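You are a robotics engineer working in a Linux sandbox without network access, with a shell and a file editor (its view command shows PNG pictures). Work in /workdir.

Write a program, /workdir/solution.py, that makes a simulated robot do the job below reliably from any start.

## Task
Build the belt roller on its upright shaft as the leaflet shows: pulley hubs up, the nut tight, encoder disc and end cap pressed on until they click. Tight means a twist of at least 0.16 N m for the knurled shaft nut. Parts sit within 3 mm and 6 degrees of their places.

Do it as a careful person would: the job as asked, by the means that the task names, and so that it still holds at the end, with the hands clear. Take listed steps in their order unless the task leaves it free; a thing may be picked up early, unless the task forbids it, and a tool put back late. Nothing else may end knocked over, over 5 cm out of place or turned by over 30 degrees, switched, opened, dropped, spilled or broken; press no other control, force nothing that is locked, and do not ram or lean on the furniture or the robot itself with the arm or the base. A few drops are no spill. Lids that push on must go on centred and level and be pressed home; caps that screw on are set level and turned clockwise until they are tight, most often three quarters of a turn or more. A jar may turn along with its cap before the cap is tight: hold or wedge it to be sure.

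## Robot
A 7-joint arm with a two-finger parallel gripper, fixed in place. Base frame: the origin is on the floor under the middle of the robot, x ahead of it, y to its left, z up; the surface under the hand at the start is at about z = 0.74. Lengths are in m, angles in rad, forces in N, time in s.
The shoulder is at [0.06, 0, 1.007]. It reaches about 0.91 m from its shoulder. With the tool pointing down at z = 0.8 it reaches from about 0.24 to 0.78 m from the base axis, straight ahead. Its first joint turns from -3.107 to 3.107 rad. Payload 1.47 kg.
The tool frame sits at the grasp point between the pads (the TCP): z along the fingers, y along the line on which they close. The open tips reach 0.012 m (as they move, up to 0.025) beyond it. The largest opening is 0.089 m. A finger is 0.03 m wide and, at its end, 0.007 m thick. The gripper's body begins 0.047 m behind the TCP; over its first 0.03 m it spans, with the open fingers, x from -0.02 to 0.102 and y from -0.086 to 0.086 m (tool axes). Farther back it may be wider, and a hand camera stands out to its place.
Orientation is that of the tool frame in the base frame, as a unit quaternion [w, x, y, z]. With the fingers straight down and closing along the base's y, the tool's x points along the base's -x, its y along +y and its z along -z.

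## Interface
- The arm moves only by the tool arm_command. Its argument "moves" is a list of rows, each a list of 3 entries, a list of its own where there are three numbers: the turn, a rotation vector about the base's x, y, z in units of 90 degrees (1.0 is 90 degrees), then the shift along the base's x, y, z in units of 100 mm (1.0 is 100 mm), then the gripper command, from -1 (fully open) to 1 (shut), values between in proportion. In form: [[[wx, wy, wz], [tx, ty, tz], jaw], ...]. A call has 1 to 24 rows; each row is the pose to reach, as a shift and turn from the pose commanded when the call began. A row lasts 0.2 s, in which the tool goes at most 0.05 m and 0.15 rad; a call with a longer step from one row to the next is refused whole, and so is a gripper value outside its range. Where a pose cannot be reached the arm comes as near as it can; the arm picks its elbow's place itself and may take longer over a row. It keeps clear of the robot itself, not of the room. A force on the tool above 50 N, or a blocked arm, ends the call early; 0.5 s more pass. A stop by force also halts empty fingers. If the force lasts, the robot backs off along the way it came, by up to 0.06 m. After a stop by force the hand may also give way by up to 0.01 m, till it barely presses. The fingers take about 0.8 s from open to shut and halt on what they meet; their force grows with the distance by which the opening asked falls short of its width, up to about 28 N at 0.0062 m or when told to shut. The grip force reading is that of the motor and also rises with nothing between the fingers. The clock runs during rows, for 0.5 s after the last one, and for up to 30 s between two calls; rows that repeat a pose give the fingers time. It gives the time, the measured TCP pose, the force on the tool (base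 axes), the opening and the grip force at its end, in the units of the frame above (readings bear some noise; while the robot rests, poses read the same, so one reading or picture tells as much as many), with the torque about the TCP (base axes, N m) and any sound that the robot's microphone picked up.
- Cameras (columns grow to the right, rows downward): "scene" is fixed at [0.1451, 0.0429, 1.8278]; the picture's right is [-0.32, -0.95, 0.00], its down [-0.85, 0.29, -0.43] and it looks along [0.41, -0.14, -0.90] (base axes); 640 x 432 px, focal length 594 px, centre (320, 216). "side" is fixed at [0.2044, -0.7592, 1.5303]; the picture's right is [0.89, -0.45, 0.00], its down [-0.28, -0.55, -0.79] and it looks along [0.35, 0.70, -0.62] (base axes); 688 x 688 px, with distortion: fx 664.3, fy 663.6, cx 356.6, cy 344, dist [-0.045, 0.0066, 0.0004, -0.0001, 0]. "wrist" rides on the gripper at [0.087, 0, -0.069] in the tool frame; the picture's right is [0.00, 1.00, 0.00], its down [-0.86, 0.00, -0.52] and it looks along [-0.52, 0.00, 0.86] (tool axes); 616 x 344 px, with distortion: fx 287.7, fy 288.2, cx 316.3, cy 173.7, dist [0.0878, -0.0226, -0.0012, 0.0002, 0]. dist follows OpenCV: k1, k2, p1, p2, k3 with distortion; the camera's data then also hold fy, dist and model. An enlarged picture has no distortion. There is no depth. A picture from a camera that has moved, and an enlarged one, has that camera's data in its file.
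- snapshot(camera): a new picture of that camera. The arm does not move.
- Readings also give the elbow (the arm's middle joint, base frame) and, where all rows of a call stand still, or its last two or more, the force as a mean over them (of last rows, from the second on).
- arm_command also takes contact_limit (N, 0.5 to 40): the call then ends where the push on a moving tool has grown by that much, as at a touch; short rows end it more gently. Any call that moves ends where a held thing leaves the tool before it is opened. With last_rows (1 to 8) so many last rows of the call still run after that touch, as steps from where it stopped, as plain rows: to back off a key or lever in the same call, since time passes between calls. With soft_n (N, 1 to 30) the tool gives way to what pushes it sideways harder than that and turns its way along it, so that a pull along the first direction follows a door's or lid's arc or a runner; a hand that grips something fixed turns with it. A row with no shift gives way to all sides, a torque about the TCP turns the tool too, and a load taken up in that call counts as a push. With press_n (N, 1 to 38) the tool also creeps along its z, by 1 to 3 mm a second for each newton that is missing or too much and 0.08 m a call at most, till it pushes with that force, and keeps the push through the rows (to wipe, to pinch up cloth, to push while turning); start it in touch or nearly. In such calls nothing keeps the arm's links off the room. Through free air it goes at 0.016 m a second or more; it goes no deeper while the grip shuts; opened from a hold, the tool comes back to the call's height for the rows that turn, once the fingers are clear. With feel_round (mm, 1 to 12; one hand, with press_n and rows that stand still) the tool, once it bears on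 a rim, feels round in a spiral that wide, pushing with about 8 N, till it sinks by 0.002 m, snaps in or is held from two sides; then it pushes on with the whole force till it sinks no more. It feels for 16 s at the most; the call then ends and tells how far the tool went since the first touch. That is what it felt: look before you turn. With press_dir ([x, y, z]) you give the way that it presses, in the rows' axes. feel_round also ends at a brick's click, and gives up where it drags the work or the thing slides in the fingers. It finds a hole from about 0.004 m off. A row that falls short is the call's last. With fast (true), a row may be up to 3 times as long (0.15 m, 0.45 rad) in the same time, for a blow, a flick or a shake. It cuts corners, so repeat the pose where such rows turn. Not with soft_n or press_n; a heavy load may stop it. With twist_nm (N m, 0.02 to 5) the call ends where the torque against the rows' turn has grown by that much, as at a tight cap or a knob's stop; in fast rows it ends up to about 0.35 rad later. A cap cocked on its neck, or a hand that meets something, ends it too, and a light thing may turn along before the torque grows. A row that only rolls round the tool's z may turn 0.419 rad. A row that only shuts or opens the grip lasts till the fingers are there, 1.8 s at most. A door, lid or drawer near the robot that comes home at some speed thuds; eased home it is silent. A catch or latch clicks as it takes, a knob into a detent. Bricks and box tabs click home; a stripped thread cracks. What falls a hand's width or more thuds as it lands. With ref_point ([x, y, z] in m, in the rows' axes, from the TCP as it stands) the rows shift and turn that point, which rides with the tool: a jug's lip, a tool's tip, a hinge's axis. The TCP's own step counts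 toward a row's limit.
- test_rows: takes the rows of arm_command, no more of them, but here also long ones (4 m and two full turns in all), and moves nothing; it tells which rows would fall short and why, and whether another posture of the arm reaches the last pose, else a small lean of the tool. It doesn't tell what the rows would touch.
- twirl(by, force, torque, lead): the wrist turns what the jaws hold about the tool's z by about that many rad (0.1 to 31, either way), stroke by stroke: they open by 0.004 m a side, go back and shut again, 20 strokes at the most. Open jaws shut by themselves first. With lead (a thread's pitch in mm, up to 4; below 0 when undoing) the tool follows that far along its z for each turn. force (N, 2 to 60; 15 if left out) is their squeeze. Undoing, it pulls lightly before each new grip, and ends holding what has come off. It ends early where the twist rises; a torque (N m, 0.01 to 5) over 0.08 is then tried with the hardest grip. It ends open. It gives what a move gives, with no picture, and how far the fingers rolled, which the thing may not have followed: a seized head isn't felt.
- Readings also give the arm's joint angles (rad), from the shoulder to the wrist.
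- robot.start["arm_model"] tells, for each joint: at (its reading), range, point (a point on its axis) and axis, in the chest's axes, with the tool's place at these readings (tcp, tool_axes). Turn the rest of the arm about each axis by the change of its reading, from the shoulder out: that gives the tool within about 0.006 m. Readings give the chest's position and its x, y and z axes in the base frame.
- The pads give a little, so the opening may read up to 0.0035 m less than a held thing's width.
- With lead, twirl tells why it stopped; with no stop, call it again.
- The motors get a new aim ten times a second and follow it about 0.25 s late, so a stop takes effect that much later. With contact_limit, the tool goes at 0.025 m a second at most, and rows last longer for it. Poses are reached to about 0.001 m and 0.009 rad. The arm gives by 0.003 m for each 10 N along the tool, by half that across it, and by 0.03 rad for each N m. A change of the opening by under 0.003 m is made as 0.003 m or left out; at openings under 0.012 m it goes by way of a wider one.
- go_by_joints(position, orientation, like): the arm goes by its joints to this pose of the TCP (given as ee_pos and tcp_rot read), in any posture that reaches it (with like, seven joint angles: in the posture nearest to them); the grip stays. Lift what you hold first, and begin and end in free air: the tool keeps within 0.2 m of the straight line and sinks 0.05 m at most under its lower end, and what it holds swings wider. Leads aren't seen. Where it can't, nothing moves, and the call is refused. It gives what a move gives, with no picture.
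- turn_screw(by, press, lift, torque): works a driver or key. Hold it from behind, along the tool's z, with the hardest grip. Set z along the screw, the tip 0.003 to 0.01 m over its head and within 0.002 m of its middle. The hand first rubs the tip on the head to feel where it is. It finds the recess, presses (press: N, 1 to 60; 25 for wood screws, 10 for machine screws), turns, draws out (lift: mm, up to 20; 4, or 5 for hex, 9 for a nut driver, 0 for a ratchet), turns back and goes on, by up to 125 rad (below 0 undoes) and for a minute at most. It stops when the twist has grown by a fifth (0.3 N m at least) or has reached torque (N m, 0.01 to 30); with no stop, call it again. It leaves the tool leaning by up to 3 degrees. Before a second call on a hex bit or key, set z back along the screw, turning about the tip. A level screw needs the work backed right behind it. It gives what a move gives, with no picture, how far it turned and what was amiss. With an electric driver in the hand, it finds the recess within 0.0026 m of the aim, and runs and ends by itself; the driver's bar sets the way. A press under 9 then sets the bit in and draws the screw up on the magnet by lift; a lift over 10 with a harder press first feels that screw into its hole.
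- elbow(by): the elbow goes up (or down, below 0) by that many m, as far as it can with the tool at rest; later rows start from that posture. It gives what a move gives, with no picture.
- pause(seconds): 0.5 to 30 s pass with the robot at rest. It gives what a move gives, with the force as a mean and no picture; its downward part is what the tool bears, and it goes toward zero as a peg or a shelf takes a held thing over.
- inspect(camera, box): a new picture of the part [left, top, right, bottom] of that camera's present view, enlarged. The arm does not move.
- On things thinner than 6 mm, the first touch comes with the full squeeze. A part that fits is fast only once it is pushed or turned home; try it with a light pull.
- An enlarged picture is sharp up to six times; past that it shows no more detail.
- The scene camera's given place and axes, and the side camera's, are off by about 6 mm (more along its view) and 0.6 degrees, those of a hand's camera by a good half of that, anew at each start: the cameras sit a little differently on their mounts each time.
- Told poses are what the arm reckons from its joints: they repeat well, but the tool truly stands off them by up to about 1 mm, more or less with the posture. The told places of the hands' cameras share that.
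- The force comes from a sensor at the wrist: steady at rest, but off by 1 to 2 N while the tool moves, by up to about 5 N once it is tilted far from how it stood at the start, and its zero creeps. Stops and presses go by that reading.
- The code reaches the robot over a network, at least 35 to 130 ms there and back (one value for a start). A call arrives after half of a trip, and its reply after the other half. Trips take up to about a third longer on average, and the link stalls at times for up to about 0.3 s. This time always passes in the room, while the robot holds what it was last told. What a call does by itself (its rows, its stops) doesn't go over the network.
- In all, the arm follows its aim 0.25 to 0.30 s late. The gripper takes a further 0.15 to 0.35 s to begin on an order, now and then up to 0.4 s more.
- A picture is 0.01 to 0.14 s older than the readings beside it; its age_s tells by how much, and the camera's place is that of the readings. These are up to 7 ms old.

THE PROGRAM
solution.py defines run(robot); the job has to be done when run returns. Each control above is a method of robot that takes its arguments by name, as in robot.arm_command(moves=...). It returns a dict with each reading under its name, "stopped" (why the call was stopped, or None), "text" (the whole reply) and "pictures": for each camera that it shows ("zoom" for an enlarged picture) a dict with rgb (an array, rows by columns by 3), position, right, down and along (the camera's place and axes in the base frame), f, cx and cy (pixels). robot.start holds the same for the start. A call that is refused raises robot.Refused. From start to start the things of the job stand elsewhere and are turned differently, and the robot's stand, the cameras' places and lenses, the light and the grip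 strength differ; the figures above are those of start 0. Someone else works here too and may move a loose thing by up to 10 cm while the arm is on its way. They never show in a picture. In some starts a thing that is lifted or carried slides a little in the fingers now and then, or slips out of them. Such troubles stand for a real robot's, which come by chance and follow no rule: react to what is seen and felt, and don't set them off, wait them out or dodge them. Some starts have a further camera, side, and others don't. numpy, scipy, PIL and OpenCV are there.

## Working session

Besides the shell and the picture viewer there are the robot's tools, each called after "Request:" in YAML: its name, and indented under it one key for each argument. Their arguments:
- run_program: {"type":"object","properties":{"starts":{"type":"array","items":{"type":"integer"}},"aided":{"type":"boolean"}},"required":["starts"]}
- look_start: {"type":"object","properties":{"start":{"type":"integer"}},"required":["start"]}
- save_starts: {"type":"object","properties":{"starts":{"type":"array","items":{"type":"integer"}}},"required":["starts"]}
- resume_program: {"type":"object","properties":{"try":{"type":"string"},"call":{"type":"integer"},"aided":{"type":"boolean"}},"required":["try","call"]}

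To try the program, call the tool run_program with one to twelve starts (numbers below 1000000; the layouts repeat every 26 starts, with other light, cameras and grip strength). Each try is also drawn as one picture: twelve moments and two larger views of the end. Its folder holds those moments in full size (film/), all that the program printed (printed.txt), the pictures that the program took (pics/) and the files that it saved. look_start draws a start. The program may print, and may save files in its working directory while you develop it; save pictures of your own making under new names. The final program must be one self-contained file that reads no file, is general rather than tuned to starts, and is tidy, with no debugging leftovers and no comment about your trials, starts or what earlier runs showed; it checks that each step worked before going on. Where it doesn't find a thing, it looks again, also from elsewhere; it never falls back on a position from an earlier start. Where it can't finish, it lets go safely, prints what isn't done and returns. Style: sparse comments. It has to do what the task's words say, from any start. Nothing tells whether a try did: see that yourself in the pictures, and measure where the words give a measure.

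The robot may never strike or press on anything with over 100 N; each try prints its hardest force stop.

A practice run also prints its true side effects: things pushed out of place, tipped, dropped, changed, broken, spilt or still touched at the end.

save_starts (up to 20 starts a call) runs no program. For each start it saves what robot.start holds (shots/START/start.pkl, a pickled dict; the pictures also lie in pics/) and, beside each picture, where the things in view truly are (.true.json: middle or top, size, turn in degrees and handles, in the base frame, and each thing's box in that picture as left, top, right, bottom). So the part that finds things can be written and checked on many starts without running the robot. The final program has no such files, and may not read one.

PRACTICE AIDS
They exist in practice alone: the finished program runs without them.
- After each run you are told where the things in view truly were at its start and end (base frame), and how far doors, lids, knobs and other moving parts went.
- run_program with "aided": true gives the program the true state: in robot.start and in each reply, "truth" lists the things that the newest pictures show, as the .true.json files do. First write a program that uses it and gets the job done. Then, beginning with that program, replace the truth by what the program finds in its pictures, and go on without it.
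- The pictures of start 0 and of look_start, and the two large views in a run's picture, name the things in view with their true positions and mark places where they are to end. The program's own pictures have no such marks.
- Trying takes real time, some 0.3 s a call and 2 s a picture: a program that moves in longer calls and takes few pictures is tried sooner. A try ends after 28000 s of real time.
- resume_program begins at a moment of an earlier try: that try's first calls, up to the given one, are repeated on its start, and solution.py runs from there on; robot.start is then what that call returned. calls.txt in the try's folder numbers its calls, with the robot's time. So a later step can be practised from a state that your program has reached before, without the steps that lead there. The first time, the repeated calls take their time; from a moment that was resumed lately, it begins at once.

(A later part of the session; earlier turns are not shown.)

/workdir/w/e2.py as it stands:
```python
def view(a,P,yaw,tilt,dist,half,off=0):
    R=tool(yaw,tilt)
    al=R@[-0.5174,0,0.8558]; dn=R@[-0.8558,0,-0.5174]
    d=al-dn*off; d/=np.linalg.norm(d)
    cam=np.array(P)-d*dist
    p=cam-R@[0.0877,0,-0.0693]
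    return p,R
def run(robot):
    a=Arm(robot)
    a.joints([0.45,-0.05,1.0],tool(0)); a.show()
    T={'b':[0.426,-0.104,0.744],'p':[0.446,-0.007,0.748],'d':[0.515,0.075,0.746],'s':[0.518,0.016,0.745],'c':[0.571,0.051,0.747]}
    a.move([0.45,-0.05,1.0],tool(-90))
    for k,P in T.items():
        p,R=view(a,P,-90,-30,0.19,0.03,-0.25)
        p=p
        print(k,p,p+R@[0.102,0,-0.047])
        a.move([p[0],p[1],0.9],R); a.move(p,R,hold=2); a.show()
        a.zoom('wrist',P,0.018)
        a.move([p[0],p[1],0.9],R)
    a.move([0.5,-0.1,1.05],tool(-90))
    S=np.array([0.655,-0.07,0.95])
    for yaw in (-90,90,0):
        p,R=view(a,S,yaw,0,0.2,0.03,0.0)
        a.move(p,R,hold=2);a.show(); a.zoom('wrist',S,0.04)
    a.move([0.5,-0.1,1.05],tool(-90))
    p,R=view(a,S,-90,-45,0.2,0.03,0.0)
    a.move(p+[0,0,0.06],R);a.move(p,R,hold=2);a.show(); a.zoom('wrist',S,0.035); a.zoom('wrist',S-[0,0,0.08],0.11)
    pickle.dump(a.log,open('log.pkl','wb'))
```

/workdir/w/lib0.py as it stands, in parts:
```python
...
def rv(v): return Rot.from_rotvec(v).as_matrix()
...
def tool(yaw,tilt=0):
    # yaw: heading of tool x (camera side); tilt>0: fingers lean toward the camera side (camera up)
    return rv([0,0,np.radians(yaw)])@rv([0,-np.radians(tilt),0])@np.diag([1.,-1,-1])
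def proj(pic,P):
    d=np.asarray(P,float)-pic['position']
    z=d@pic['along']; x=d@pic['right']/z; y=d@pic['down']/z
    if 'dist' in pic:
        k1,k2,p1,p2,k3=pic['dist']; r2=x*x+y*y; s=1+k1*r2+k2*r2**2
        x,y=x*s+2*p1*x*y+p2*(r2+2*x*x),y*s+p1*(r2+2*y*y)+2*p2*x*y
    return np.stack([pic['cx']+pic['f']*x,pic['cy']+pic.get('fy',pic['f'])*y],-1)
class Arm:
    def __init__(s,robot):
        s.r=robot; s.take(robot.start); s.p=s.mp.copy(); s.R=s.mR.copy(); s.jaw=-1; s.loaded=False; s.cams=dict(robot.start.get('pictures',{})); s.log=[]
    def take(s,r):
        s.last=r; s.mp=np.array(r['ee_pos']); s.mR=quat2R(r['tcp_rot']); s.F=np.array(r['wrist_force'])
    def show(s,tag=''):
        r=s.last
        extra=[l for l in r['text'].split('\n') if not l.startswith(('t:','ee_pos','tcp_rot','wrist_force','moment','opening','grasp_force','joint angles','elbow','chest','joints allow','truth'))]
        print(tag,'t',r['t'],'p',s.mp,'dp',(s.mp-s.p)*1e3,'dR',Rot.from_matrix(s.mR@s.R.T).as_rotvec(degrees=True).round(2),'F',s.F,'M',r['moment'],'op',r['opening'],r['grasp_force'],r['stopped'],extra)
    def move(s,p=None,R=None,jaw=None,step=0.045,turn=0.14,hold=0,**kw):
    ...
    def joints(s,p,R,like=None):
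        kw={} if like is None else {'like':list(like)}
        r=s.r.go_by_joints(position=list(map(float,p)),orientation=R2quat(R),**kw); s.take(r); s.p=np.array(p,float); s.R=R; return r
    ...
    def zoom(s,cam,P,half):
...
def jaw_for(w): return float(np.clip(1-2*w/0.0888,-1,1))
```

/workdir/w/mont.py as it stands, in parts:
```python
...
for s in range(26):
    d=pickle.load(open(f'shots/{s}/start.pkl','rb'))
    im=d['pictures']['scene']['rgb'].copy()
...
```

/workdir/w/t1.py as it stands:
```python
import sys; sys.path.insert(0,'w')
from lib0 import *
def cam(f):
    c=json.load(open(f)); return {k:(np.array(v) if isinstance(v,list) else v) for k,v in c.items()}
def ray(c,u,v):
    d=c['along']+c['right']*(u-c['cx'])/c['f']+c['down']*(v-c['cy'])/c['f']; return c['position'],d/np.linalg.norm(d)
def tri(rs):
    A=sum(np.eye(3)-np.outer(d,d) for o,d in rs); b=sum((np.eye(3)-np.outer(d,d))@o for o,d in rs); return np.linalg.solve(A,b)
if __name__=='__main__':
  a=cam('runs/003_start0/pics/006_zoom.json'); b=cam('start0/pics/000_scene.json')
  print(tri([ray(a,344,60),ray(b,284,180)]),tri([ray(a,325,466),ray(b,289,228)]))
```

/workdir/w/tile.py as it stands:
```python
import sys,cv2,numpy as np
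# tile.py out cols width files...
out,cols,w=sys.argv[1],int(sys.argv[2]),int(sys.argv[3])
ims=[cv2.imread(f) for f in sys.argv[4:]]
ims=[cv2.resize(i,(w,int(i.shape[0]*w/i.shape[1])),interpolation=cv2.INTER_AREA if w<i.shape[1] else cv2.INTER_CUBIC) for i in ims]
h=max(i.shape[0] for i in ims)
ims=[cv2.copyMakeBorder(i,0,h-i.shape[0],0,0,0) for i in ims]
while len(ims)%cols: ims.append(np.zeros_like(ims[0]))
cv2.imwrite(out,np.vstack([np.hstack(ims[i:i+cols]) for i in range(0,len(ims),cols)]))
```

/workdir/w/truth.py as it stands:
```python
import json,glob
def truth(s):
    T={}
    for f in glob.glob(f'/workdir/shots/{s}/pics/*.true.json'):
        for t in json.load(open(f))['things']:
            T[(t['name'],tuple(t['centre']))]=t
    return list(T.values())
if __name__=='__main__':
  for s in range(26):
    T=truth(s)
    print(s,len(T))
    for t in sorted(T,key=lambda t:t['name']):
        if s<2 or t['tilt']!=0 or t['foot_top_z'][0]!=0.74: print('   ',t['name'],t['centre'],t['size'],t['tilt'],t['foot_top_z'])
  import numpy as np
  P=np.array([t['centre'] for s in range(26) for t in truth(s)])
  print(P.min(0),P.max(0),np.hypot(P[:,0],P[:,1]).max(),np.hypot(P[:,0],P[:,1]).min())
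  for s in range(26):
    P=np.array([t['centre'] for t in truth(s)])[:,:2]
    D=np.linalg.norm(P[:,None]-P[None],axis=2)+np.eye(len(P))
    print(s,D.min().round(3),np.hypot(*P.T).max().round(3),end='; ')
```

```bash
cd /workdir; python3 - <<'E'
s=open('w/e2.py').read()
s=s.replace("0.655,-0.07,0.95","0.632,-0.055,0.945").replace("p,R=view(a,P,-90,-30,0.19,0.03,-0.25)","p,R=view(a,P,-90 if k in 'bp' else 90,-30,0.19,0.03,-0.25)\n        if k=='d': a.move([0.45,0,1.0],tool(0))")
s=s.replace("    a.move([0.5,-0.1,1.05],tool(-90))\n    S=","    a.move([0.5,0.1,1.05],tool(0))\n    S=").replace("(-90,90,0)","(90,0,-90)")
open('w/e2.py','w').write(s)
E
cat w/lib0.py w/e2.py > solution.py
```

```text
(no output)
```

Request:
run_program:
  starts: [0]

```text
start 0: the program ran to its end; ended at 54 s after 35 calls; force stops 0; side effects: none; picture: runs/005_start0/film.png
truly, at the start (base frame, m): ball bearing middle [0.472, -0.226, 0.744], turned -63.0 degrees; short spacer middle [0.518, 0.016, 0.745], turned 128.0 degrees; belt pulley middle [0.59, 0.228, 0.748], turned 149.0 degrees; belt pulley middle [0.446, -0.007, 0.748], turned -28.0 degrees; belt pulley middle [0.714, 0.053, 0.756], turned 46.0 degrees; long spacer middle [0.628, -0.422, 0.751], turned 159.0 degrees; belt pulley middle [0.564, 0.159, 0.748], turned -158.0 degrees; belt pulley middle [0.534, -0.124, 0.748], turned 177.0 degrees; belt pulley middle [0.397, 0.097, 0.748], turned -39.0 degrees; short spacer middle [0.733, -0.019, 0.745], turned 19.0 degrees; ball bearing middle [0.426, -0.104, 0.744], turned -44.0 degrees; knurled shaft nut middle [0.723, -0.129, 0.746], turned 4.0 degrees; encoder disc middle [0.515, 0.075, 0.746], turned -103.0 degrees; shaft end cap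 middle [0.571, 0.051, 0.747], turned -111.0 degrees
truly, at the end (base frame, m): ball bearing middle [0.472, -0.226, 0.744], turned -63.0 degrees; short spacer middle [0.518, 0.016, 0.745], turned 128.0 degrees; belt pulley middle [0.59, 0.228, 0.748], turned 149.0 degrees; belt pulley middle [0.446, -0.007, 0.748], turned -28.0 degrees; belt pulley middle [0.714, 0.053, 0.756], turned 46.0 degrees; long spacer middle [0.628, -0.422, 0.751], turned 159.0 degrees; belt pulley middle [0.564, 0.159, 0.748], turned -158.0 degrees; belt pulley middle [0.534, -0.124, 0.748], turned 177.0 degrees; belt pulley middle [0.397, 0.097, 0.748], turned -39.0 degrees; short spacer middle [0.733, -0.019, 0.745], turned 19.0 degrees; ball bearing middle [0.426, -0.104, 0.744], turned -44.0 degrees; knurled shaft nut middle [0.723, -0.129, 0.746], turned 4.0 degrees; encoder disc middle [0.515, 0.075, 0.746], turned -103.0 degrees; shaft end cap middle [0.571, 0.051, 0.747], turned -111.0 degrees; spacer board middle [0.645, -0.265, 0.747], turned -90.0 degrees; leaflet middle [0.879, -0.207, 0.873], turned -90.0 degrees
 t 3.2 p [ 0.4502 -0.0501  1.0003] dp [ 0.2 -0.1  0.3] dR [0.   0.   0.11] F [ 0.1 -0.3  0. ] M [0.05, 0.0, 0.01] op 0.0888 0.1 None []
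b [ 0.426  -0.1771  0.7764] [ 0.426  -0.2889  0.7661]
 t 11.1 p [ 0.4259 -0.1773  0.776 ] dp [-0.1    -0.2103 -0.3929] dR [ 0.08 -0.12  0.14] F [-0.6  0.1  0.2] M [-0.04, -0.06, -0.04] op 0.0888 0.1 None ['mean force: [-0.38, 0.04, 0.17]']
p [ 0.446  -0.0801  0.7804] [ 0.446  -0.1919  0.7701]
 t 15.5 p [ 0.4463 -0.0801  0.7806] dp [ 0.3    -0.0103  0.2071] dR [ 0.08 -0.12  0.14] F [-0.5  0.3  0.5] M [-0.08, -0.04, -0.03] op 0.0888 0.1 None ['mean force: [-0.08, -0.05, -0.48]']
d [0.515  0.1481 0.7784] [0.515  0.2599 0.7681]
 t 24.9 p [0.5146 0.1477 0.7782] dp [-0.4    -0.3897 -0.1929] dR [ 0.16 -0.    0.  ] F [ 1.1 -1.1 -0.4] M [0.13, 0.13, -0.07] op 0.0888 0.0 None ['mean force: [0.95, -0.81, -0.84]']
s [0.518  0.0891 0.7774] [0.518  0.2009 0.7671]
 t 29.1 p [0.5178 0.089  0.7772] dp [-0.2    -0.0897 -0.1929] dR [ 0.16 -0.    0.  ] F [ 0.6 -1.1 -0.2] M [0.15, 0.06, -0.03] op 0.0888 0.1 None ['mean force: [0.89, -0.89, -0.77]']
c [0.571  0.1241 0.7794] [0.571  0.2359 0.7691]
 t 33.4 p [0.571  0.1238 0.779 ] dp [ 0.     -0.2897 -0.3929] dR [ 0.16 -0.    0.  ] F [ 0.6 -1.  -0.1] M [0.14, 0.06, -0.04] op 0.0888 0.0 None ['mean force: [0.87, -1.09, -0.51]']
 t 41.5 p [ 0.6319 -0.0394  1.0472] dp [-0.1    -0.175   0.3482] dR [ 0.24  0.08 -0.16] F [ 0.3 -0.4 -0.1] M [0.06, 0.04, 0.01] op 0.0888 0.0 None ['mean force: [0.12, -0.97, -0.31]']
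 t 45.1 p [ 0.648  -0.0549  1.0466] dp [ 0.225   0.1    -0.2518] dR [ 0.11  0.11 -0.  ] F [-0.2 -0.2 -0.2] M [0.04, -0.02, 0.01] op 0.0888 0.0 None ['mean force: [0.02, -0.21, -0.16]']
 t 48.8 p [ 0.6321 -0.0714  1.0469] dp [ 0.1    -0.625   0.0482] dR [ 0.24 -0.08  0.16] F [ 0.1 -0.3 -0.4] M [0.06, 0.02, 0.01] op 0.0888 0.1 None ['mean force: [0.27, -0.43, -0.22]']
 t 53.9 p [ 0.6316 -0.1387  1.0054] dp [-0.4    -0.5253 -0.4654] dR [0.05 0.12 0.14] F [-0.7  0.1  0.4] M [-0.06, -0.04, -0.07] op 0.0888 0.1 None ['mean force: [-0.47, -0.11, -0.22]']
```

```bash
cd /workdir/runs/005_start0/pics; python3 /workdir/w/tile.py /workdir/w/b.png 3 616 0*_zoom.png; ls *zoom.png
```

```text
006_zoom.png
011_zoom.png
017_zoom.png
022_zoom.png
027_zoom.png
032_zoom.png
035_zoom.png
037_zoom.png
042_zoom.png
043_zoom.png
```

View /workdir/w/b.png

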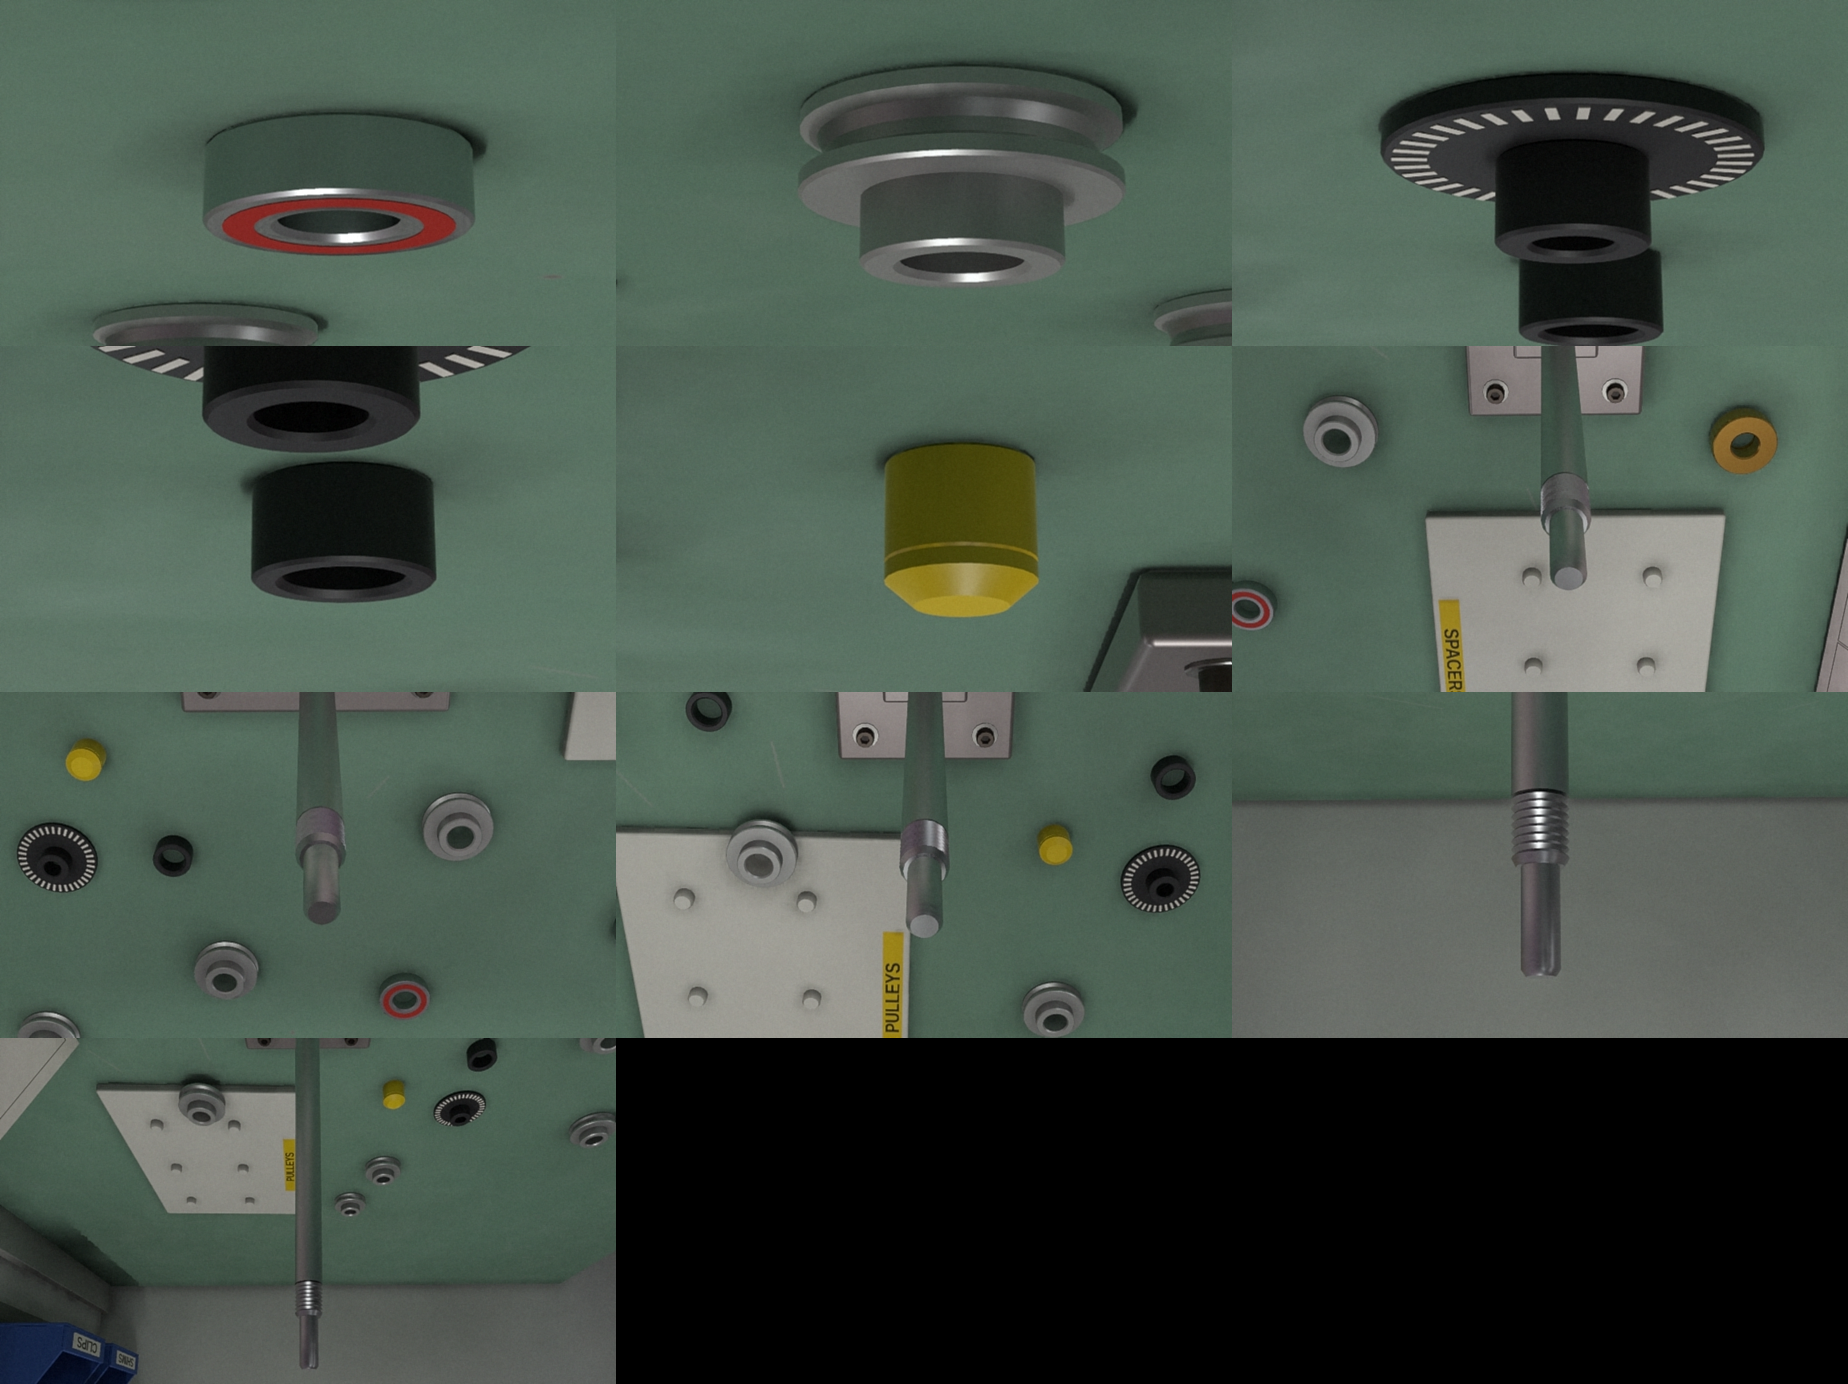

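```bash
cd /workdir; cat > w/t2.py <<'E'
import sys; sys.path.insert(0,'w')
from t1 import *
from scipy.optimize import least_squares
L=pickle.load(open('runs/005_start0/log.pkl','rb'))
obs=[(5,'S',336,231),(6,'S',322,220),(7,'S',308,233),(8,'S',309,280),
(0,'b',339,224),(1,'p',346,262),(2,'d',341,243),(3,'s',344,230),(4,'c',346,260),
(5,'n',513,98),(6,'b',405,307),(6,'p',226,289),(6,'s',174,166),(6,'c',86,72),(7,'c',440,159),(7,'s',558,88),(6,'q',459,144),(5,'q',104,94)]
T={'b':[0.426,-0.104,0.748],'p':[0.446,-0.007,0.756],'d':[0.515,0.075,0.752],'s':[0.518,0.016,0.75],'c':[0.571,0.051,0.755],'n':[0.723,-0.129,0.753],'q':[0.534,-0.124,0.756]}
def cor(c,x):
    c=dict(c); R=c['tcp'][1]; c['position']=c['position']+R@x[:3]; Q=R@rv(x[3:6])@R.T
    for k in ('right','down','along'): c[k]=Q@c[k]
    return c
def res(x):
    return np.concatenate([proj(cor(L[i],x),x[6:9] if k=='S' else T[k])-[u,v] for i,k,u,v in obs])
r=least_squares(res,[0,0,0,0,0,0,0.632,-0.055,0.96]); print(r.x[:3]*1e3,np.degrees(r.x[3:6]),r.x[6:],r.fun.round(1))
c=cor(L[8],r.x)
for z in np.arange(0,0.045,0.002): print(round(z,3),proj(c,r.x[6:9]-[0,0.006,z]),proj(c,r.x[6:9]-[0.006,0,z]),proj(c,r.x[6:9]-[0.004,0,z]))
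E
python3 w/t2.py
```

```text
[ 6.8117 -1.9691 -3.177 ] [ 0.098  -0.3691  0.3351] [ 0.634  -0.0551  0.9647] [ -0.7  -0.1  -0.1  -0.7   0.1  -0.2  -0.2   0.5  -6.1   0.5 -13.7   2.5  10.2  -1.9   7.3   2.6   2.6  -3.4   0.6  -0.1  -0.1  -0.9   0.   -1.5  -1.4   0.1
  -1.2   1.1  -0.9   0.3  -1.5   1.6   1.2  -1.1   3.5   0.3]
0.0 [308.6121 276.5736] [338.6287 280.3401] [328.6924 280.403 ]
0.002 [308.5604 266.3999] [338.5088 270.4509] [328.5956 270.5138]
0.004 [308.509  256.2746] [338.3895 260.6074] [328.4992 260.6703]
0.006 [308.4578 246.1975] [338.2708 250.8094] [328.4033 250.8724]
0.008 [308.4068 236.1682] [338.1526 241.0565] [328.3079 241.1195]
0.01 [308.3561 226.1864] [338.0349 231.3485] [328.2129 231.4116]
0.012 [308.3056 216.2517] [337.9178 221.685 ] [328.1183 221.7481]
0.014 [308.2554 206.3638] [337.8013 212.0658] [328.0242 212.1289]
0.016 [308.2054 196.5224] [337.6852 202.4905] [327.9304 202.5536]
0.018 [308.1557 186.7272] [337.5697 192.9588] [327.8371 193.022 ]
0.02 [308.1061 176.9777] [337.4547 183.4704] [327.7443 183.5337]
0.022 [308.0568 167.2738] [337.3402 174.0251] [327.6518 174.0884]
0.024 [308.0078 157.615 ] [337.2263 164.6225] [327.5598 164.6858]
0.026 [307.9589 148.0011] [337.1129 155.2624] [327.4682 155.3257]
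0.028 [307.9103 138.4318] [336.9999 145.9445] [327.377  146.0078]
0.03 [307.8619 128.9067] [336.8875 136.6684] [327.2862 136.7318]
0.032 [307.8137 119.4256] [336.7756 127.4339] [327.1958 127.4973]
0.034 [307.7658 109.9881] [336.6642 118.2408] [327.1059 118.3042]
0.036 [307.7181 100.5939] [336.5533 109.0887] [327.0163 109.1521]
0.038 [307.6706  91.2428] [336.4429  99.9773] [326.9271 100.0408]
0.04 [307.6233  81.9344] [336.3329  90.9065] [326.8383  90.97  ]
0.042 [307.5762  72.6685] [336.2235  81.8759] [326.7499  81.9394]
0.044 [307.5293  63.4447] [336.1145  72.8853] [326.6619  72.9488]
```

```bash
cd /workdir; cat > w/e3.py <<'E'
S=np.array([0.634,-0.0551,0.9647])
def run(robot):
    a=Arm(robot)
    a.joints([0.45,-0.05,1.0],tool(0)); a.show()
    for w in (0.0888,0.07,0.055,0.04,0.028,0.016):
        a.move([0.40,-0.2,0.772],tool(0)); a.move(jaw=jaw_for(w))
        a.move([0.40,-0.2,0.745],step=0.002,contact_limit=3); a.show('touch %g'%w)
    a.move([0.40,-0.2,0.8])
    for P,D,zg in (([0.426,-0.104],0.028,0.7665),([0.518,0.016],0.019,0.7665),([0.446,-0.007],0.034,0.7665)):
        a.move([P[0],P[1],0.85],tool(0),jaw=jaw_for(D+0.016))
        a.move([P[0],P[1],zg],hold=1); a.show('at')
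        a.move(jaw=1); a.show('grip')
        a.move([P[0],P[1],1.02]); a.show('lift')
        a.move([S[0],S[1],S[2]+0.03],hold=2); a.show('above')
        a.zoom('wrist',S,0.03)
        for dz in (0.01,-0.005,-0.015,-0.025,-0.035,-0.045):
            a.move([S[0],S[1],S[2]+dz],step=0.004,contact_limit=8,hold=2); a.show('down %g'%dz)
            if a.last['stopped']: break
        a.zoom('side',S-[0,0,0.03],0.08)
        a.move(jaw=jaw_for(D+0.01)); a.show('open')
        a.take(robot.pause(seconds=1)); a.show('pause')
        a.move([S[0],S[1],S[2]+0.05])
        a.zoom('side',S-[0,0,0.1],0.12)
        a.move([0.45,-0.05,S[2]+0.05])
    pickle.dump(a.log,open('log.pkl','wb'))
E
cat w/lib0.py w/e3.py > solution.py
```

```text
(no output)
```

Request:
run_program:
  starts: [0]

```text
start 0: the program ran to its end; ended at 105 s after 72 calls; force stops 0; side effects: none; picture: runs/006_start0/film.png
truly, at the start (base frame, m): ball bearing middle [0.472, -0.226, 0.744], turned -63.0 degrees; short spacer middle [0.518, 0.016, 0.745], turned 128.0 degrees; belt pulley middle [0.59, 0.228, 0.748], turned 149.0 degrees; belt pulley middle [0.446, -0.007, 0.748], turned -28.0 degrees; belt pulley middle [0.714, 0.053, 0.756], turned 46.0 degrees; long spacer middle [0.628, -0.422, 0.751], turned 159.0 degrees; belt pulley middle [0.564, 0.159, 0.748], turned -158.0 degrees; belt pulley middle [0.534, -0.124, 0.748], turned 177.0 degrees; belt pulley middle [0.397, 0.097, 0.748], turned -39.0 degrees; short spacer middle [0.733, -0.019, 0.745], turned 19.0 degrees; ball bearing middle [0.426, -0.104, 0.744], turned -44.0 degrees; knurled shaft nut middle [0.723, -0.129, 0.746], turned 4.0 degrees; encoder disc middle [0.515, 0.075, 0.746], turned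 -103.0 degrees; shaft end cap middle [0.571, 0.051, 0.747], turned -111.0 degrees
truly, at the end (base frame, m): ball bearing middle [0.472, -0.226, 0.744], turned -63.0 degrees; short spacer middle [0.635, -0.055, 0.787], turned 176.0 degrees; belt pulley middle [0.59, 0.228, 0.748], turned 149.0 degrees; belt pulley middle [0.635, -0.056, 0.8], turned -20.0 degrees; belt pulley middle [0.714, 0.053, 0.756], turned 46.0 degrees; long spacer middle [0.628, -0.422, 0.751], turned 159.0 degrees; belt pulley middle [0.564, 0.159, 0.748], turned -158.0 degrees; belt pulley middle [0.534, -0.124, 0.748], turned 177.0 degrees; belt pulley middle [0.397, 0.097, 0.748], turned -39.0 degrees; short spacer middle [0.733, -0.019, 0.745], turned 19.0 degrees; ball bearing middle [0.635, -0.055, 0.778], turned -48.0 degrees; knurled shaft nut middle [0.723, -0.129, 0.746], turned 4.0 degrees; encoder disc middle [0.515, 0.075, 0.746], turned -103.0 degrees; shaft end cap middle [0.571, 0.051, 0.747], turned -111.0 degrees; spacer board middle [0.645, -0.265, 0.747], turned -90.0 degrees; pulley board middle [0.719, 0.146, 0.747], turned -92.0 degrees
.7] dR [ 0.11 -0.23  0.  ] F [ 3.3 -0.1  1.2] M [0.09, -0.04, 0.01] op 0.0188 28.0 None ['mean force: [3.26, -0.09, 1.1]']
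open t 78.0 p [ 0.6345 -0.0554  0.9195] dp [ 0.5 -0.3 -0.2] dR [ 0.11 -0.23  0.  ] F [ 0.  -0.1  0. ] M [0.01, 0.01, 0.01] op 0.0288 0.1 None ['mean force: [1.62, -0.08, 0.65]', 'heard: thud']
pause t 79.6 p [ 0.6346 -0.0553  0.9199] dp [ 0.6 -0.2  0.2] dR [ 0.11 -0.23  0.  ] F [ 0.3 -0.5 -0.1] M [0.07, 0.06, 0.01] op 0.0288 0.0 None ['mean force: [0.11, -0.37, -0.03]']
at t 85.6 p [ 0.4467 -0.0071  0.7663] dp [ 0.7 -0.1 -0.2] dR [ 0.23 -0.   -0.23] F [-0.4 -0.4  0. ] M [0.07, -0.05, 0.01] op 0.0496 0.1 None []
grip t 87.7 p [ 0.4466 -0.0072  0.7664] dp [ 0.6 -0.2 -0.1] dR [ 0.23 -0.   -0.23] F [-0.3 -0.7  0.6] M [0.08, -0.04, 0.01] op 0.034 27.6 None ['mean force: [-0.16, -0.54, 0.26]']
lift t 89.7 p [ 0.4461 -0.0072  1.0202] dp [ 0.1 -0.2  0.2] dR [ 0.23 -0.   -0.11] F [ 0.  -0.7 -0.4] M [0.13, -0.01, 0.01] op 0.034 27.8 None []
above t 91.8 p [ 0.6346 -0.0559  0.9946] dp [ 0.6 -0.8 -0.1] dR [ 0.23 -0.   -0.23] F [-0.1 -1.   0. ] M [0.16, -0.01, 0.01] op 0.034 27.7 None ['mean force: [0.71, -1.32, 0.09]']
down 0.01 t 94.2 p [ 0.6345 -0.0555  0.9745] dp [ 0.5 -0.4 -0.2] dR [ 0.23 -0.   -0.23] F [-0.6 -0.6 -0.1] M [0.08, -0.09, 0.01] op 0.034 27.6 None ['mean force: [-0.37, -0.56, 0.0]']
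down -0.005 t 96.1 p [ 0.6355 -0.0551  0.9612] dp [1.5 0.  1.5] dR [ 0.23 -0.23 -0.23] F [3.9 0.3 1.6] M [0.09, -0.04, 0.0] op 0.034 27.2 None ['mean force: [3.94, 0.43, 1.23]']
down -0.015 t 97.8 p [ 0.6355 -0.055   0.9504] dp [1.5 0.1 0.7] dR [ 0.23 -0.34 -0.23] F [ 2.9 -0.1  1.4] M [0.11, -0.15, 0.0] op 0.034 27.6 None ['mean force: [3.13, -0.23, 1.23]']
down -0.025 t 99.4 p [ 0.6357 -0.055   0.945 ] dp [0. 0. 0.] dR [0. 0. 0.] F [ 0.5 -0.4  0.3] M [0.05, 0.01, 0.01] op 0.034 27.6 stopped in row 5: the force on the tool changed by as much as was asked; the commanded pose now lies on the row's line, as far along as the tool got ['mean force: [-0.63, -0.27, 8.27]', "stopped in row 5: the force on the tool changed by as much as was asked; the commanded pose now lies on the row's line, as far along as the tool got"]
open t 100.8 p [ 0.6357 -0.055   0.945 ] dp [0. 0. 0.] dR [0. 0. 0.] F [-0.1 -0.3  0.2] M [0.04, -0.01, 0.01] op 0.044 0.0 None ['mean force: [0.05, -0.31, 0.06]', 'heard: thud']
pause t 102.4 p [ 0.6357 -0.055   0.945 ] dp [0. 0. 0.] dR [0. 0. 0.] F [ 0.  -0.1  0.2] M [0.01, 0.01, 0.0] op 0.044 0.2 None ['mean force: [-0.08, -0.27, 0.16]']
```

```bash
cd /workdir/runs/006_start0/; sed 's/; the commanded pose now lies on the row.s line, as far along as the tool got//g; s/the force on the tool changed by as much as was asked//g' printed.txt | cut -c1-210 | head -32; cd pics; python3 /workdir/w/tile.py /workdir/w/b.png 3 500 0*_zoom.png
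```

```text
 t 3.2 p [ 0.4499 -0.0505  1.0004] dp [-0.1 -0.5  0.4] dR [0.11 0.11 0.11] F [-0.2 -0.4 -0.3] M [0.05, -0.02, 0.0] op 0.0888 0.1 None []
touch 0.0888 t 9.2 p [ 0.3999 -0.2003  0.7523] dp [0. 0. 0.] dR [0. 0. 0.] F [-0.1 -0.2  0.1] M [0.03, -0.02, 0.0] op 0.0888 0.1 stopped in row 12:  ["stopped in row 12: "]
touch 0.07 t 13.8 p [ 0.4002 -0.1997  0.7588] dp [0. 0. 0.] dR [0. 0. 0.] F [ 0.1 -0.7  0.2] M [0.14, 0.03, 0.01] op 0.07 0.7 stopped in row 9:  ["stopped in row 9: "]
touch 0.055 t 18.1 p [ 0.4003 -0.2001  0.7622] dp [0. 0. 0.] dR [0. 0. 0.] F [-0.2 -0.7  0.4] M [0.11, 0.0, 0.02] op 0.0548 0.0 stopped in row 7:  ["stopped in row 7: "]
touch 0.04 t 22.2 p [ 0.3991 -0.1994  0.7641] dp [0. 0. 0.] dR [0. 0. 0.] F [-0.2 -0.4  0.5] M [0.1, -0.02, 0.01] op 0.04 0.3 stopped in row 6:  ["stopped in row 6: "]
touch 0.028 t 26.2 p [ 0.4009 -0.2004  0.7654] dp [0. 0. 0.] dR [0. 0. 0.] F [ 0.2 -0.6  0.5] M [0.08, 0.01, -0.01] op 0.028 0.1 stopped in row 6:  ["stopped in row 6: "]
touch 0.016 t 30.1 p [ 0.3992 -0.1997  0.7653] dp [0. 0. 0.] dR [0. 0. 0.] F [ 0.2 -0.1  0.4] M [0.03, 0.04, 0.01] op 0.016 0.0 stopped in row 5:  ["stopped in row 5: "]
at t 33.8 p [ 0.426  -0.1045  0.7663] dp [ 0.  -0.5 -0.2] dR [ 0.11 -0.    0.  ] F [ 0.2 -0.3 -0.1] M [0.04, 0.04, 0.01] op 0.044 0.0 None []
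grip t 35.8 p [ 0.4259 -0.1045  0.7663] dp [-0.1 -0.5 -0.2] dR [ 0.11 -0.    0.  ] F [ 0.2 -0.3 -0.2] M [0.04, 0.03, 0.01] op 0.0272 27.7 None ['mean force: [0.15, -0.37, -0.12]']
lift t 37.7 p [ 0.4255 -0.1043  1.0191] dp [-0.5 -0.3 -0.9] dR [ 0.11 -0.    0.  ] F [ 0.1 -0.4 -0.4] M [0.05, 0.0, 0.0] op 0.0272 28.3 None []
above t 39.8 p [ 0.6347 -0.0554  0.9948] dp [ 0.7 -0.3  0.1] dR [ 0.11 -0.    0.  ] F [ 0.  -0.2 -0.4] M [0.04, 0.0, 0.0] op 0.0272 27.4 None ['mean force: [0.5, -0.21, -0.06]']
down 0.01 t 42.2 p [ 0.6345 -0.0557  0.9747] dp [ 0.5 -0.6  0. ] dR [ 0.11 -0.    0.  ] F [-0.2 -0.6  0. ] M [0.09, -0.03, 0.01] op 0.0272 27.4 None ['mean force: [-0.12, -0.67, -0.23]']
down -0.005 t 44.1 p [ 0.6343 -0.0551  0.9596] dp [ 0.3  0.  -0.1] dR [ 0.11 -0.    0.  ] F [ 0.  -0.1 -0.3] M [0.03, 0.0, 0.01] op 0.0272 28.1 None ['mean force: [0.0, -0.1, -0.33]']
down -0.015 t 45.8 p [ 0.6345 -0.0549  0.9498] dp [0.5 0.2 0.1] dR [ 0.11 -0.    0.  ] F [ 0.1 -0.5 -0.2] M [0.07, 0.01, 0.01] op 0.0272 27.6 None ['mean force: [0.22, -0.39, -0.37]']
down -0.025 t 47.5 p [ 0.6345 -0.055   0.9391] dp [ 0.5  0.1 -0.6] dR [ 0.11 -0.    0.  ] F [-0.2 -0.5  0. ] M [0.1, -0.02, 0.01] op 0.0272 27.9 None ['mean force: [0.0, -0.31, 0.09]']
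down -0.035 t 49.4 p [ 0.6347 -0.0552  0.9296] dp [ 0.7 -0.1 -0.1] dR [ 0.11 -0.    0.  ] F [ 0.   0.  -0.5] M [0.03, -0.02, 0.01] op 0.0272 28.2 None ['mean force: [-0.05, -0.18, -0.3]']
down -0.045 t 51.1 p [ 0.6348 -0.0554  0.9197] dp [ 0.8 -0.3  0. ] dR [ 0.11 -0.    0.  ] F [ 0.  -0.2 -0.2] M [0.07, 0.01, 0.0] op 0.0272 27.8 None ['mean force: [-0.01, -0.4, -0.37]']
open t 52.5 p [ 0.6348 -0.0554  0.9197] dp [ 0.8 -0.3  0. ] dR [ 0.11 -0.    0.  ] F [ 0.1 -0.7 -0.2] M [0.11, 0.02, 0.0] op 0.0384 0.0 None ['mean force: [0.11, -0.47, -0.2]', 'heard: thud']
pause t 54.1 p [ 0.6347 -0.0554  0.9197] dp [ 0.7 -0.3  0. ] dR [ 0.11 -0.    0.  ] F [ 0.1 -0.4  0. ] M [0.06, 0.03, 0.01] op 0.0384 0.1 None ['mean force: [0.1, -0.55, -0.16]']
at t 60.4 p [0.5187 0.0157 0.7663] dp [ 0.7 -0.3 -0.2] dR [ 0.11 -0.11  0.  ] F [0.2 0.1 0. ] M [-0.01, 0.03, 0.01] op 0.0352 0.1 None []
grip t 61.6 p [0.5186 0.0157 0.7662] dp [ 0.6 -0.3 -0.3] dR [ 0.11 -0.11  0.  ] F [ 0.3 -0.5 -0.1] M [0.08, 0.04, 0.01] op 0.0188 28.1 None ['mean force: [0.22, -0.38, -0.16]']
lift t 63.5 p [0.5178 0.0155 1.0196] dp [-0.2 -0.5 -0.4] dR [ 0.11 -0.    0.  ] F [-0.3 -0.4  0.2] M [0.07, -0.05, 0.0] op 0.0188 28.2 None []
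above t 65.4 p [ 0.6343 -0.0557  0.9946] dp [ 0.3 -0.6 -0.1] dR [ 0.11 -0.11  0.  ] F [ 0.  -0.6 -0.1] M [0.09, 0.0, 0.0] op 0.0188 28.2 None ['mean force: [0.55, -0.74, -0.5]']
down 0.01 t 67.9 p [ 0.6344 -0.055   0.9748] dp [0.4 0.1 0.1] dR [ 0.11 -0.11  0.  ] F [-0.2 -0.2  0.4] M [0.03, -0.03, 0.01] op 0.0188 27.7 None ['mean force: [-0.07, -0.27, 0.09]']
down -0.005 t 69.7 p [ 0.6349 -0.0553  0.9595] dp [ 0.9 -0.2 -0.2] dR [ 0.23 -0.11  0.  ] F [2.1 0.5 0.6] M [0.18, -0.02, 0.01] op 0.0188 27.5 None ['mean force: [1.88, 0.31, 0.62]']
down -0.015 t 71.4 p [ 0.6351 -0.055   0.9495] dp [ 1.1  0.1 -0.2] dR [ 0.11 -0.23  0.  ] F [3.6 0.5 0.7] M [0.1, -0.08, 0.01] op 0.0188 27.9 None ['mean force: [3.34, 0.46, 0.82]']
down -0.025 t 73.1 p [ 0.6352 -0.055   0.9402] dp [1.2 0.1 0.5] dR [ 0.11 -0.23  0.  ] F [2.6 0.7 1.2] M [0.08, -0.12, 0.01] op 0.0188 27.9 None ['mean force: [2.59, 0.75, 1.17]']
down -0.035 t 74.8 p [ 0.635  -0.0551  0.9304] dp [1.  0.  0.7] dR [ 0.11 -0.23  0.  ] F [3.5 0.4 1.2] M [0.08, -0.06, 0.02] op 0.0188 27.3 None ['mean force: [3.43, 0.58, 1.18]']
down -0.045 t 76.5 p [ 0.6351 -0.055   0.9204] dp [1.1 0.1 0.7] dR [ 0.11 -0.23  0.  ] F [ 3.3 -0.1  1.2] M [0.09, -0.04, 0.01] op 0.0188 28.0 None ['mean force: [3.26, -0.09, 1.1]']
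open t 78.0 p [ 0.6345 -0.0554  0.9195] dp [ 0.5 -0.3 -0.2] dR [ 0.11 -0.23  0.  ] F [ 0.  -0.1  0. ] M [0.01, 0.01, 0.01] op 0.0288 0.1 None ['mean force: [1.62, -0.08, 0.65]', 'heard: thud']
pause t 79.6 p [ 0.6346 -0.0553  0.9199] dp [ 0.6 -0.2  0.2] dR [ 0.11 -0.23  0.  ] F [ 0.3 -0.5 -0.1] M [0.07, 0.06, 0.01] op 0.0288 0.0 None ['mean force: [0.11, -0.37, -0.03]']
at t 85.6 p [ 0.4467 -0.0071  0.7663] dp [ 0.7 -0.1 -0.2] dR [ 0.23 -0.   -0.23] F [-0.4 -0.4  0. ] M [0.07, -0.05, 0.01] op 0.0496 0.1 None []
```

View /workdir/w/b.png

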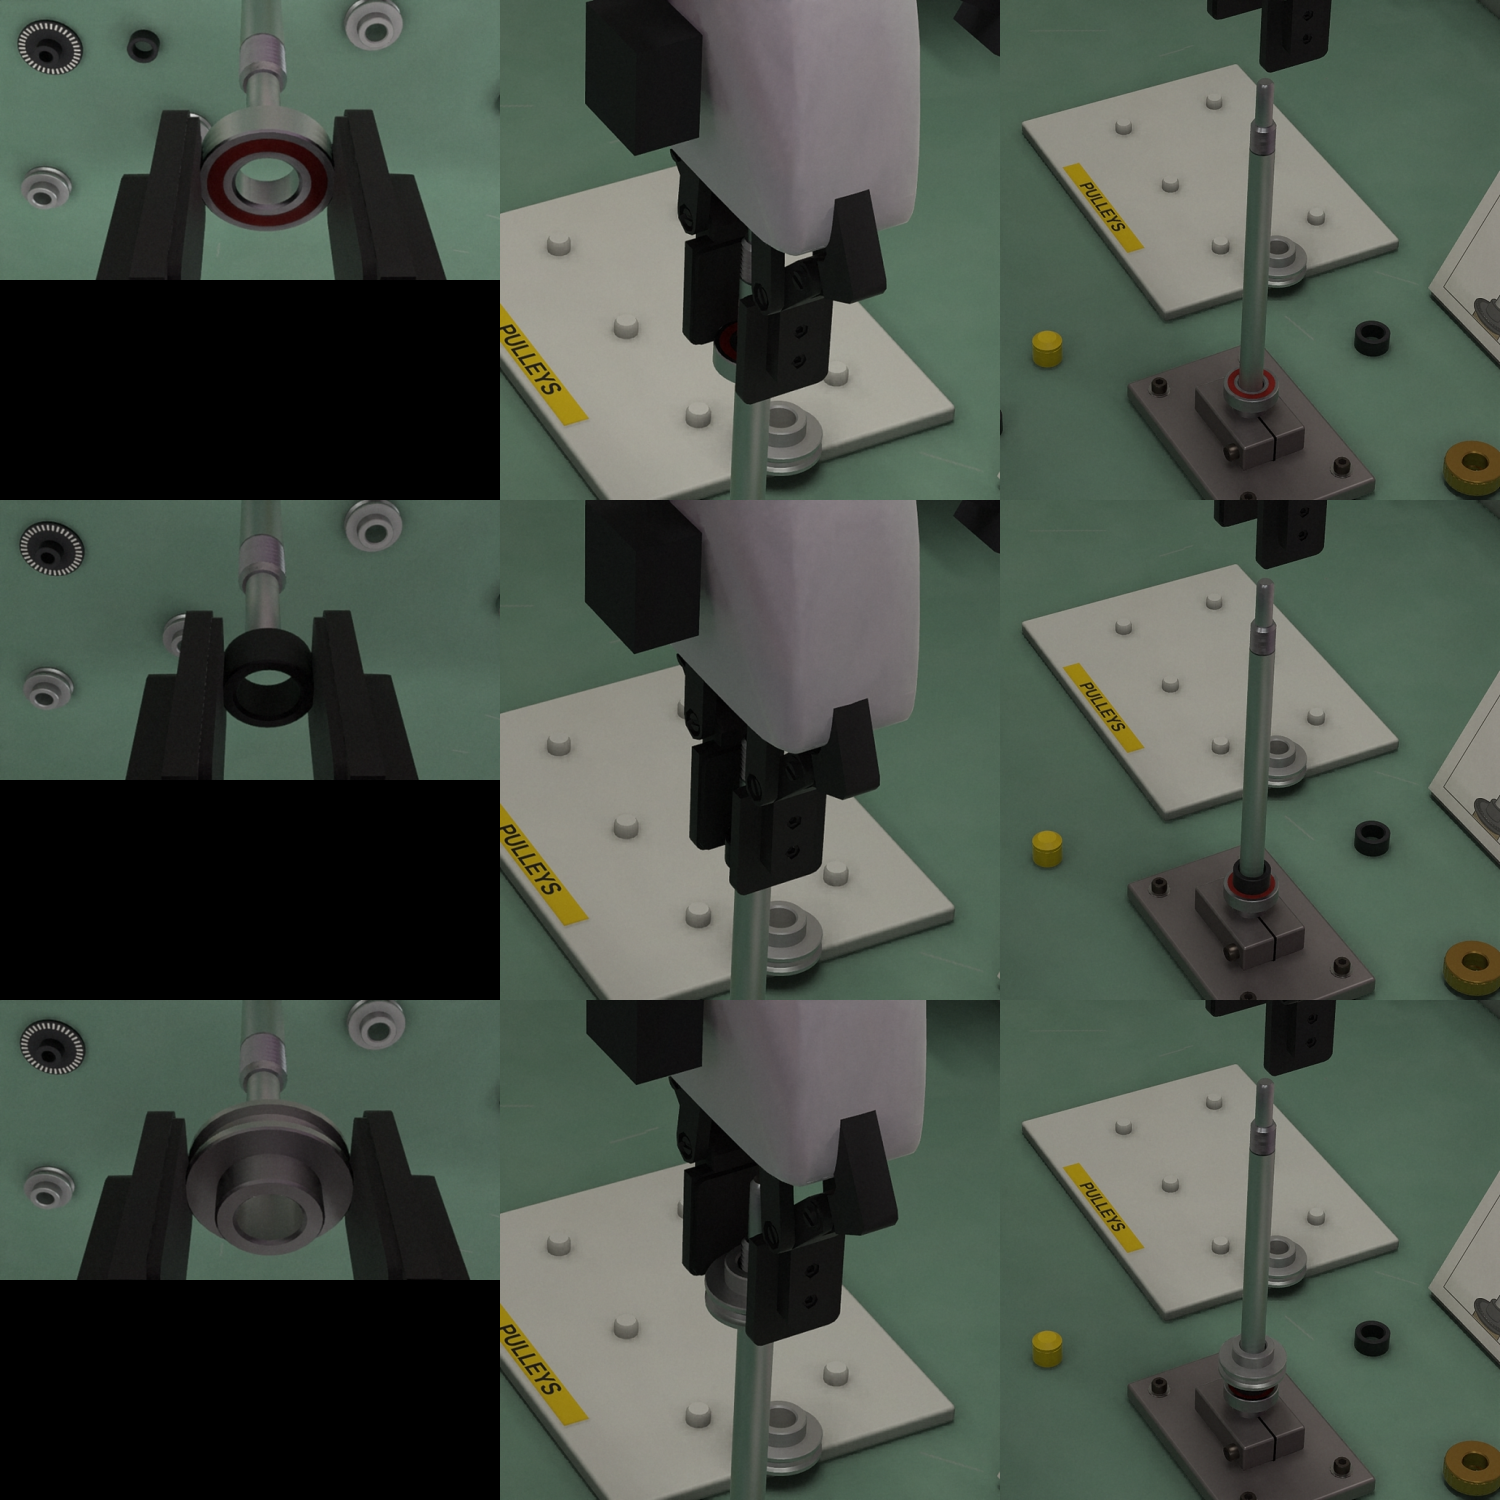

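```bash
cd /workdir; cat > w/ortho.py <<'E'
import sys; sys.path.insert(0,'w')
from lib0 import *
from truth import truth
def ortho(pic,z=0.745,res=0.002,x0=0.25,x1=1.1,y0=-0.7,y1=0.75):
    X,Y=np.meshgrid(np.arange(x1,x0,-res),np.arange(y1,y0,-res),indexing='ij')
    uv=proj(pic,np.stack([X,Y,np.full_like(X,z)],-1)).astype(np.float32)
    return cv2.remap(pic['rgb'],uv[...,0],uv[...,1],cv2.INTER_CUBIC)
ims=[]
for s in range(26):
    d=pickle.load(open(f'shots/{s}/start.pkl','rb'))
    im=ortho(d['pictures']['scene'],res=0.003,x0=0.3)
    for t in truth(s):
        c=t['centre']; col=(255,0,0) if t['tilt'] else (255,255,0) if np.hypot(c[0]-0.06,c[1])>0.76 else None
        if col: cv2.circle(im,(int((0.75-c[1])/0.003),int((1.1-c[0])/0.003)),11,col,1)
    cv2.putText(im,str(s),(5,250),0,0.8,(255,255,0),2)
    ims.append(im)
for k in range(2):
    g=ims[k*16:k*16+16]
    while len(g)%4: g.append(np.zeros_like(ims[0]))
    cv2.imwrite(f'w/m{k}.png',np.vstack([np.hstack(g[i:i+4]) for i in range(0,len(g),4)])[...,::-1])
for s in range(26):
    for t in truth(s):
        c=t['centre']; r=np.hypot(c[0]-0.06,c[1])
        if r>0.8: print(s,t['name'],c,round(r,3),t['tilt'])
E
python3 w/ortho.py
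```

```text
1 ball bearing [0.729, -0.455, 0.744] 0.809 0
6 belt pulley [0.847, 0.215, 0.748] 0.816 0
7 belt pulley [0.682, 0.508, 0.748] 0.803 0
11 belt pulley [0.801, 0.306, 0.748] 0.802 0
11 belt pulley [0.853, 0.153, 0.748] 0.808 0
14 belt pulley [0.86, 0.066, 0.748] 0.803 0
15 belt pulley [0.805, 0.378, 0.748] 0.835 0
17 belt pulley [0.862, 0.212, 0.748] 0.83 0
18 belt pulley [0.812, 0.428, 0.748] 0.865 0
19 belt pulley [0.836, 0.36, 0.748] 0.855 0
19 belt pulley [0.773, 0.366, 0.748] 0.801 0
20 belt pulley [0.823, 0.27, 0.748] 0.809 0
21 belt pulley [0.767, 0.378, 0.748] 0.802 0
21 encoder disc [0.865, 0.291, 0.746] 0.856 0
22 belt pulley [0.792, 0.376, 0.748] 0.823 0
```

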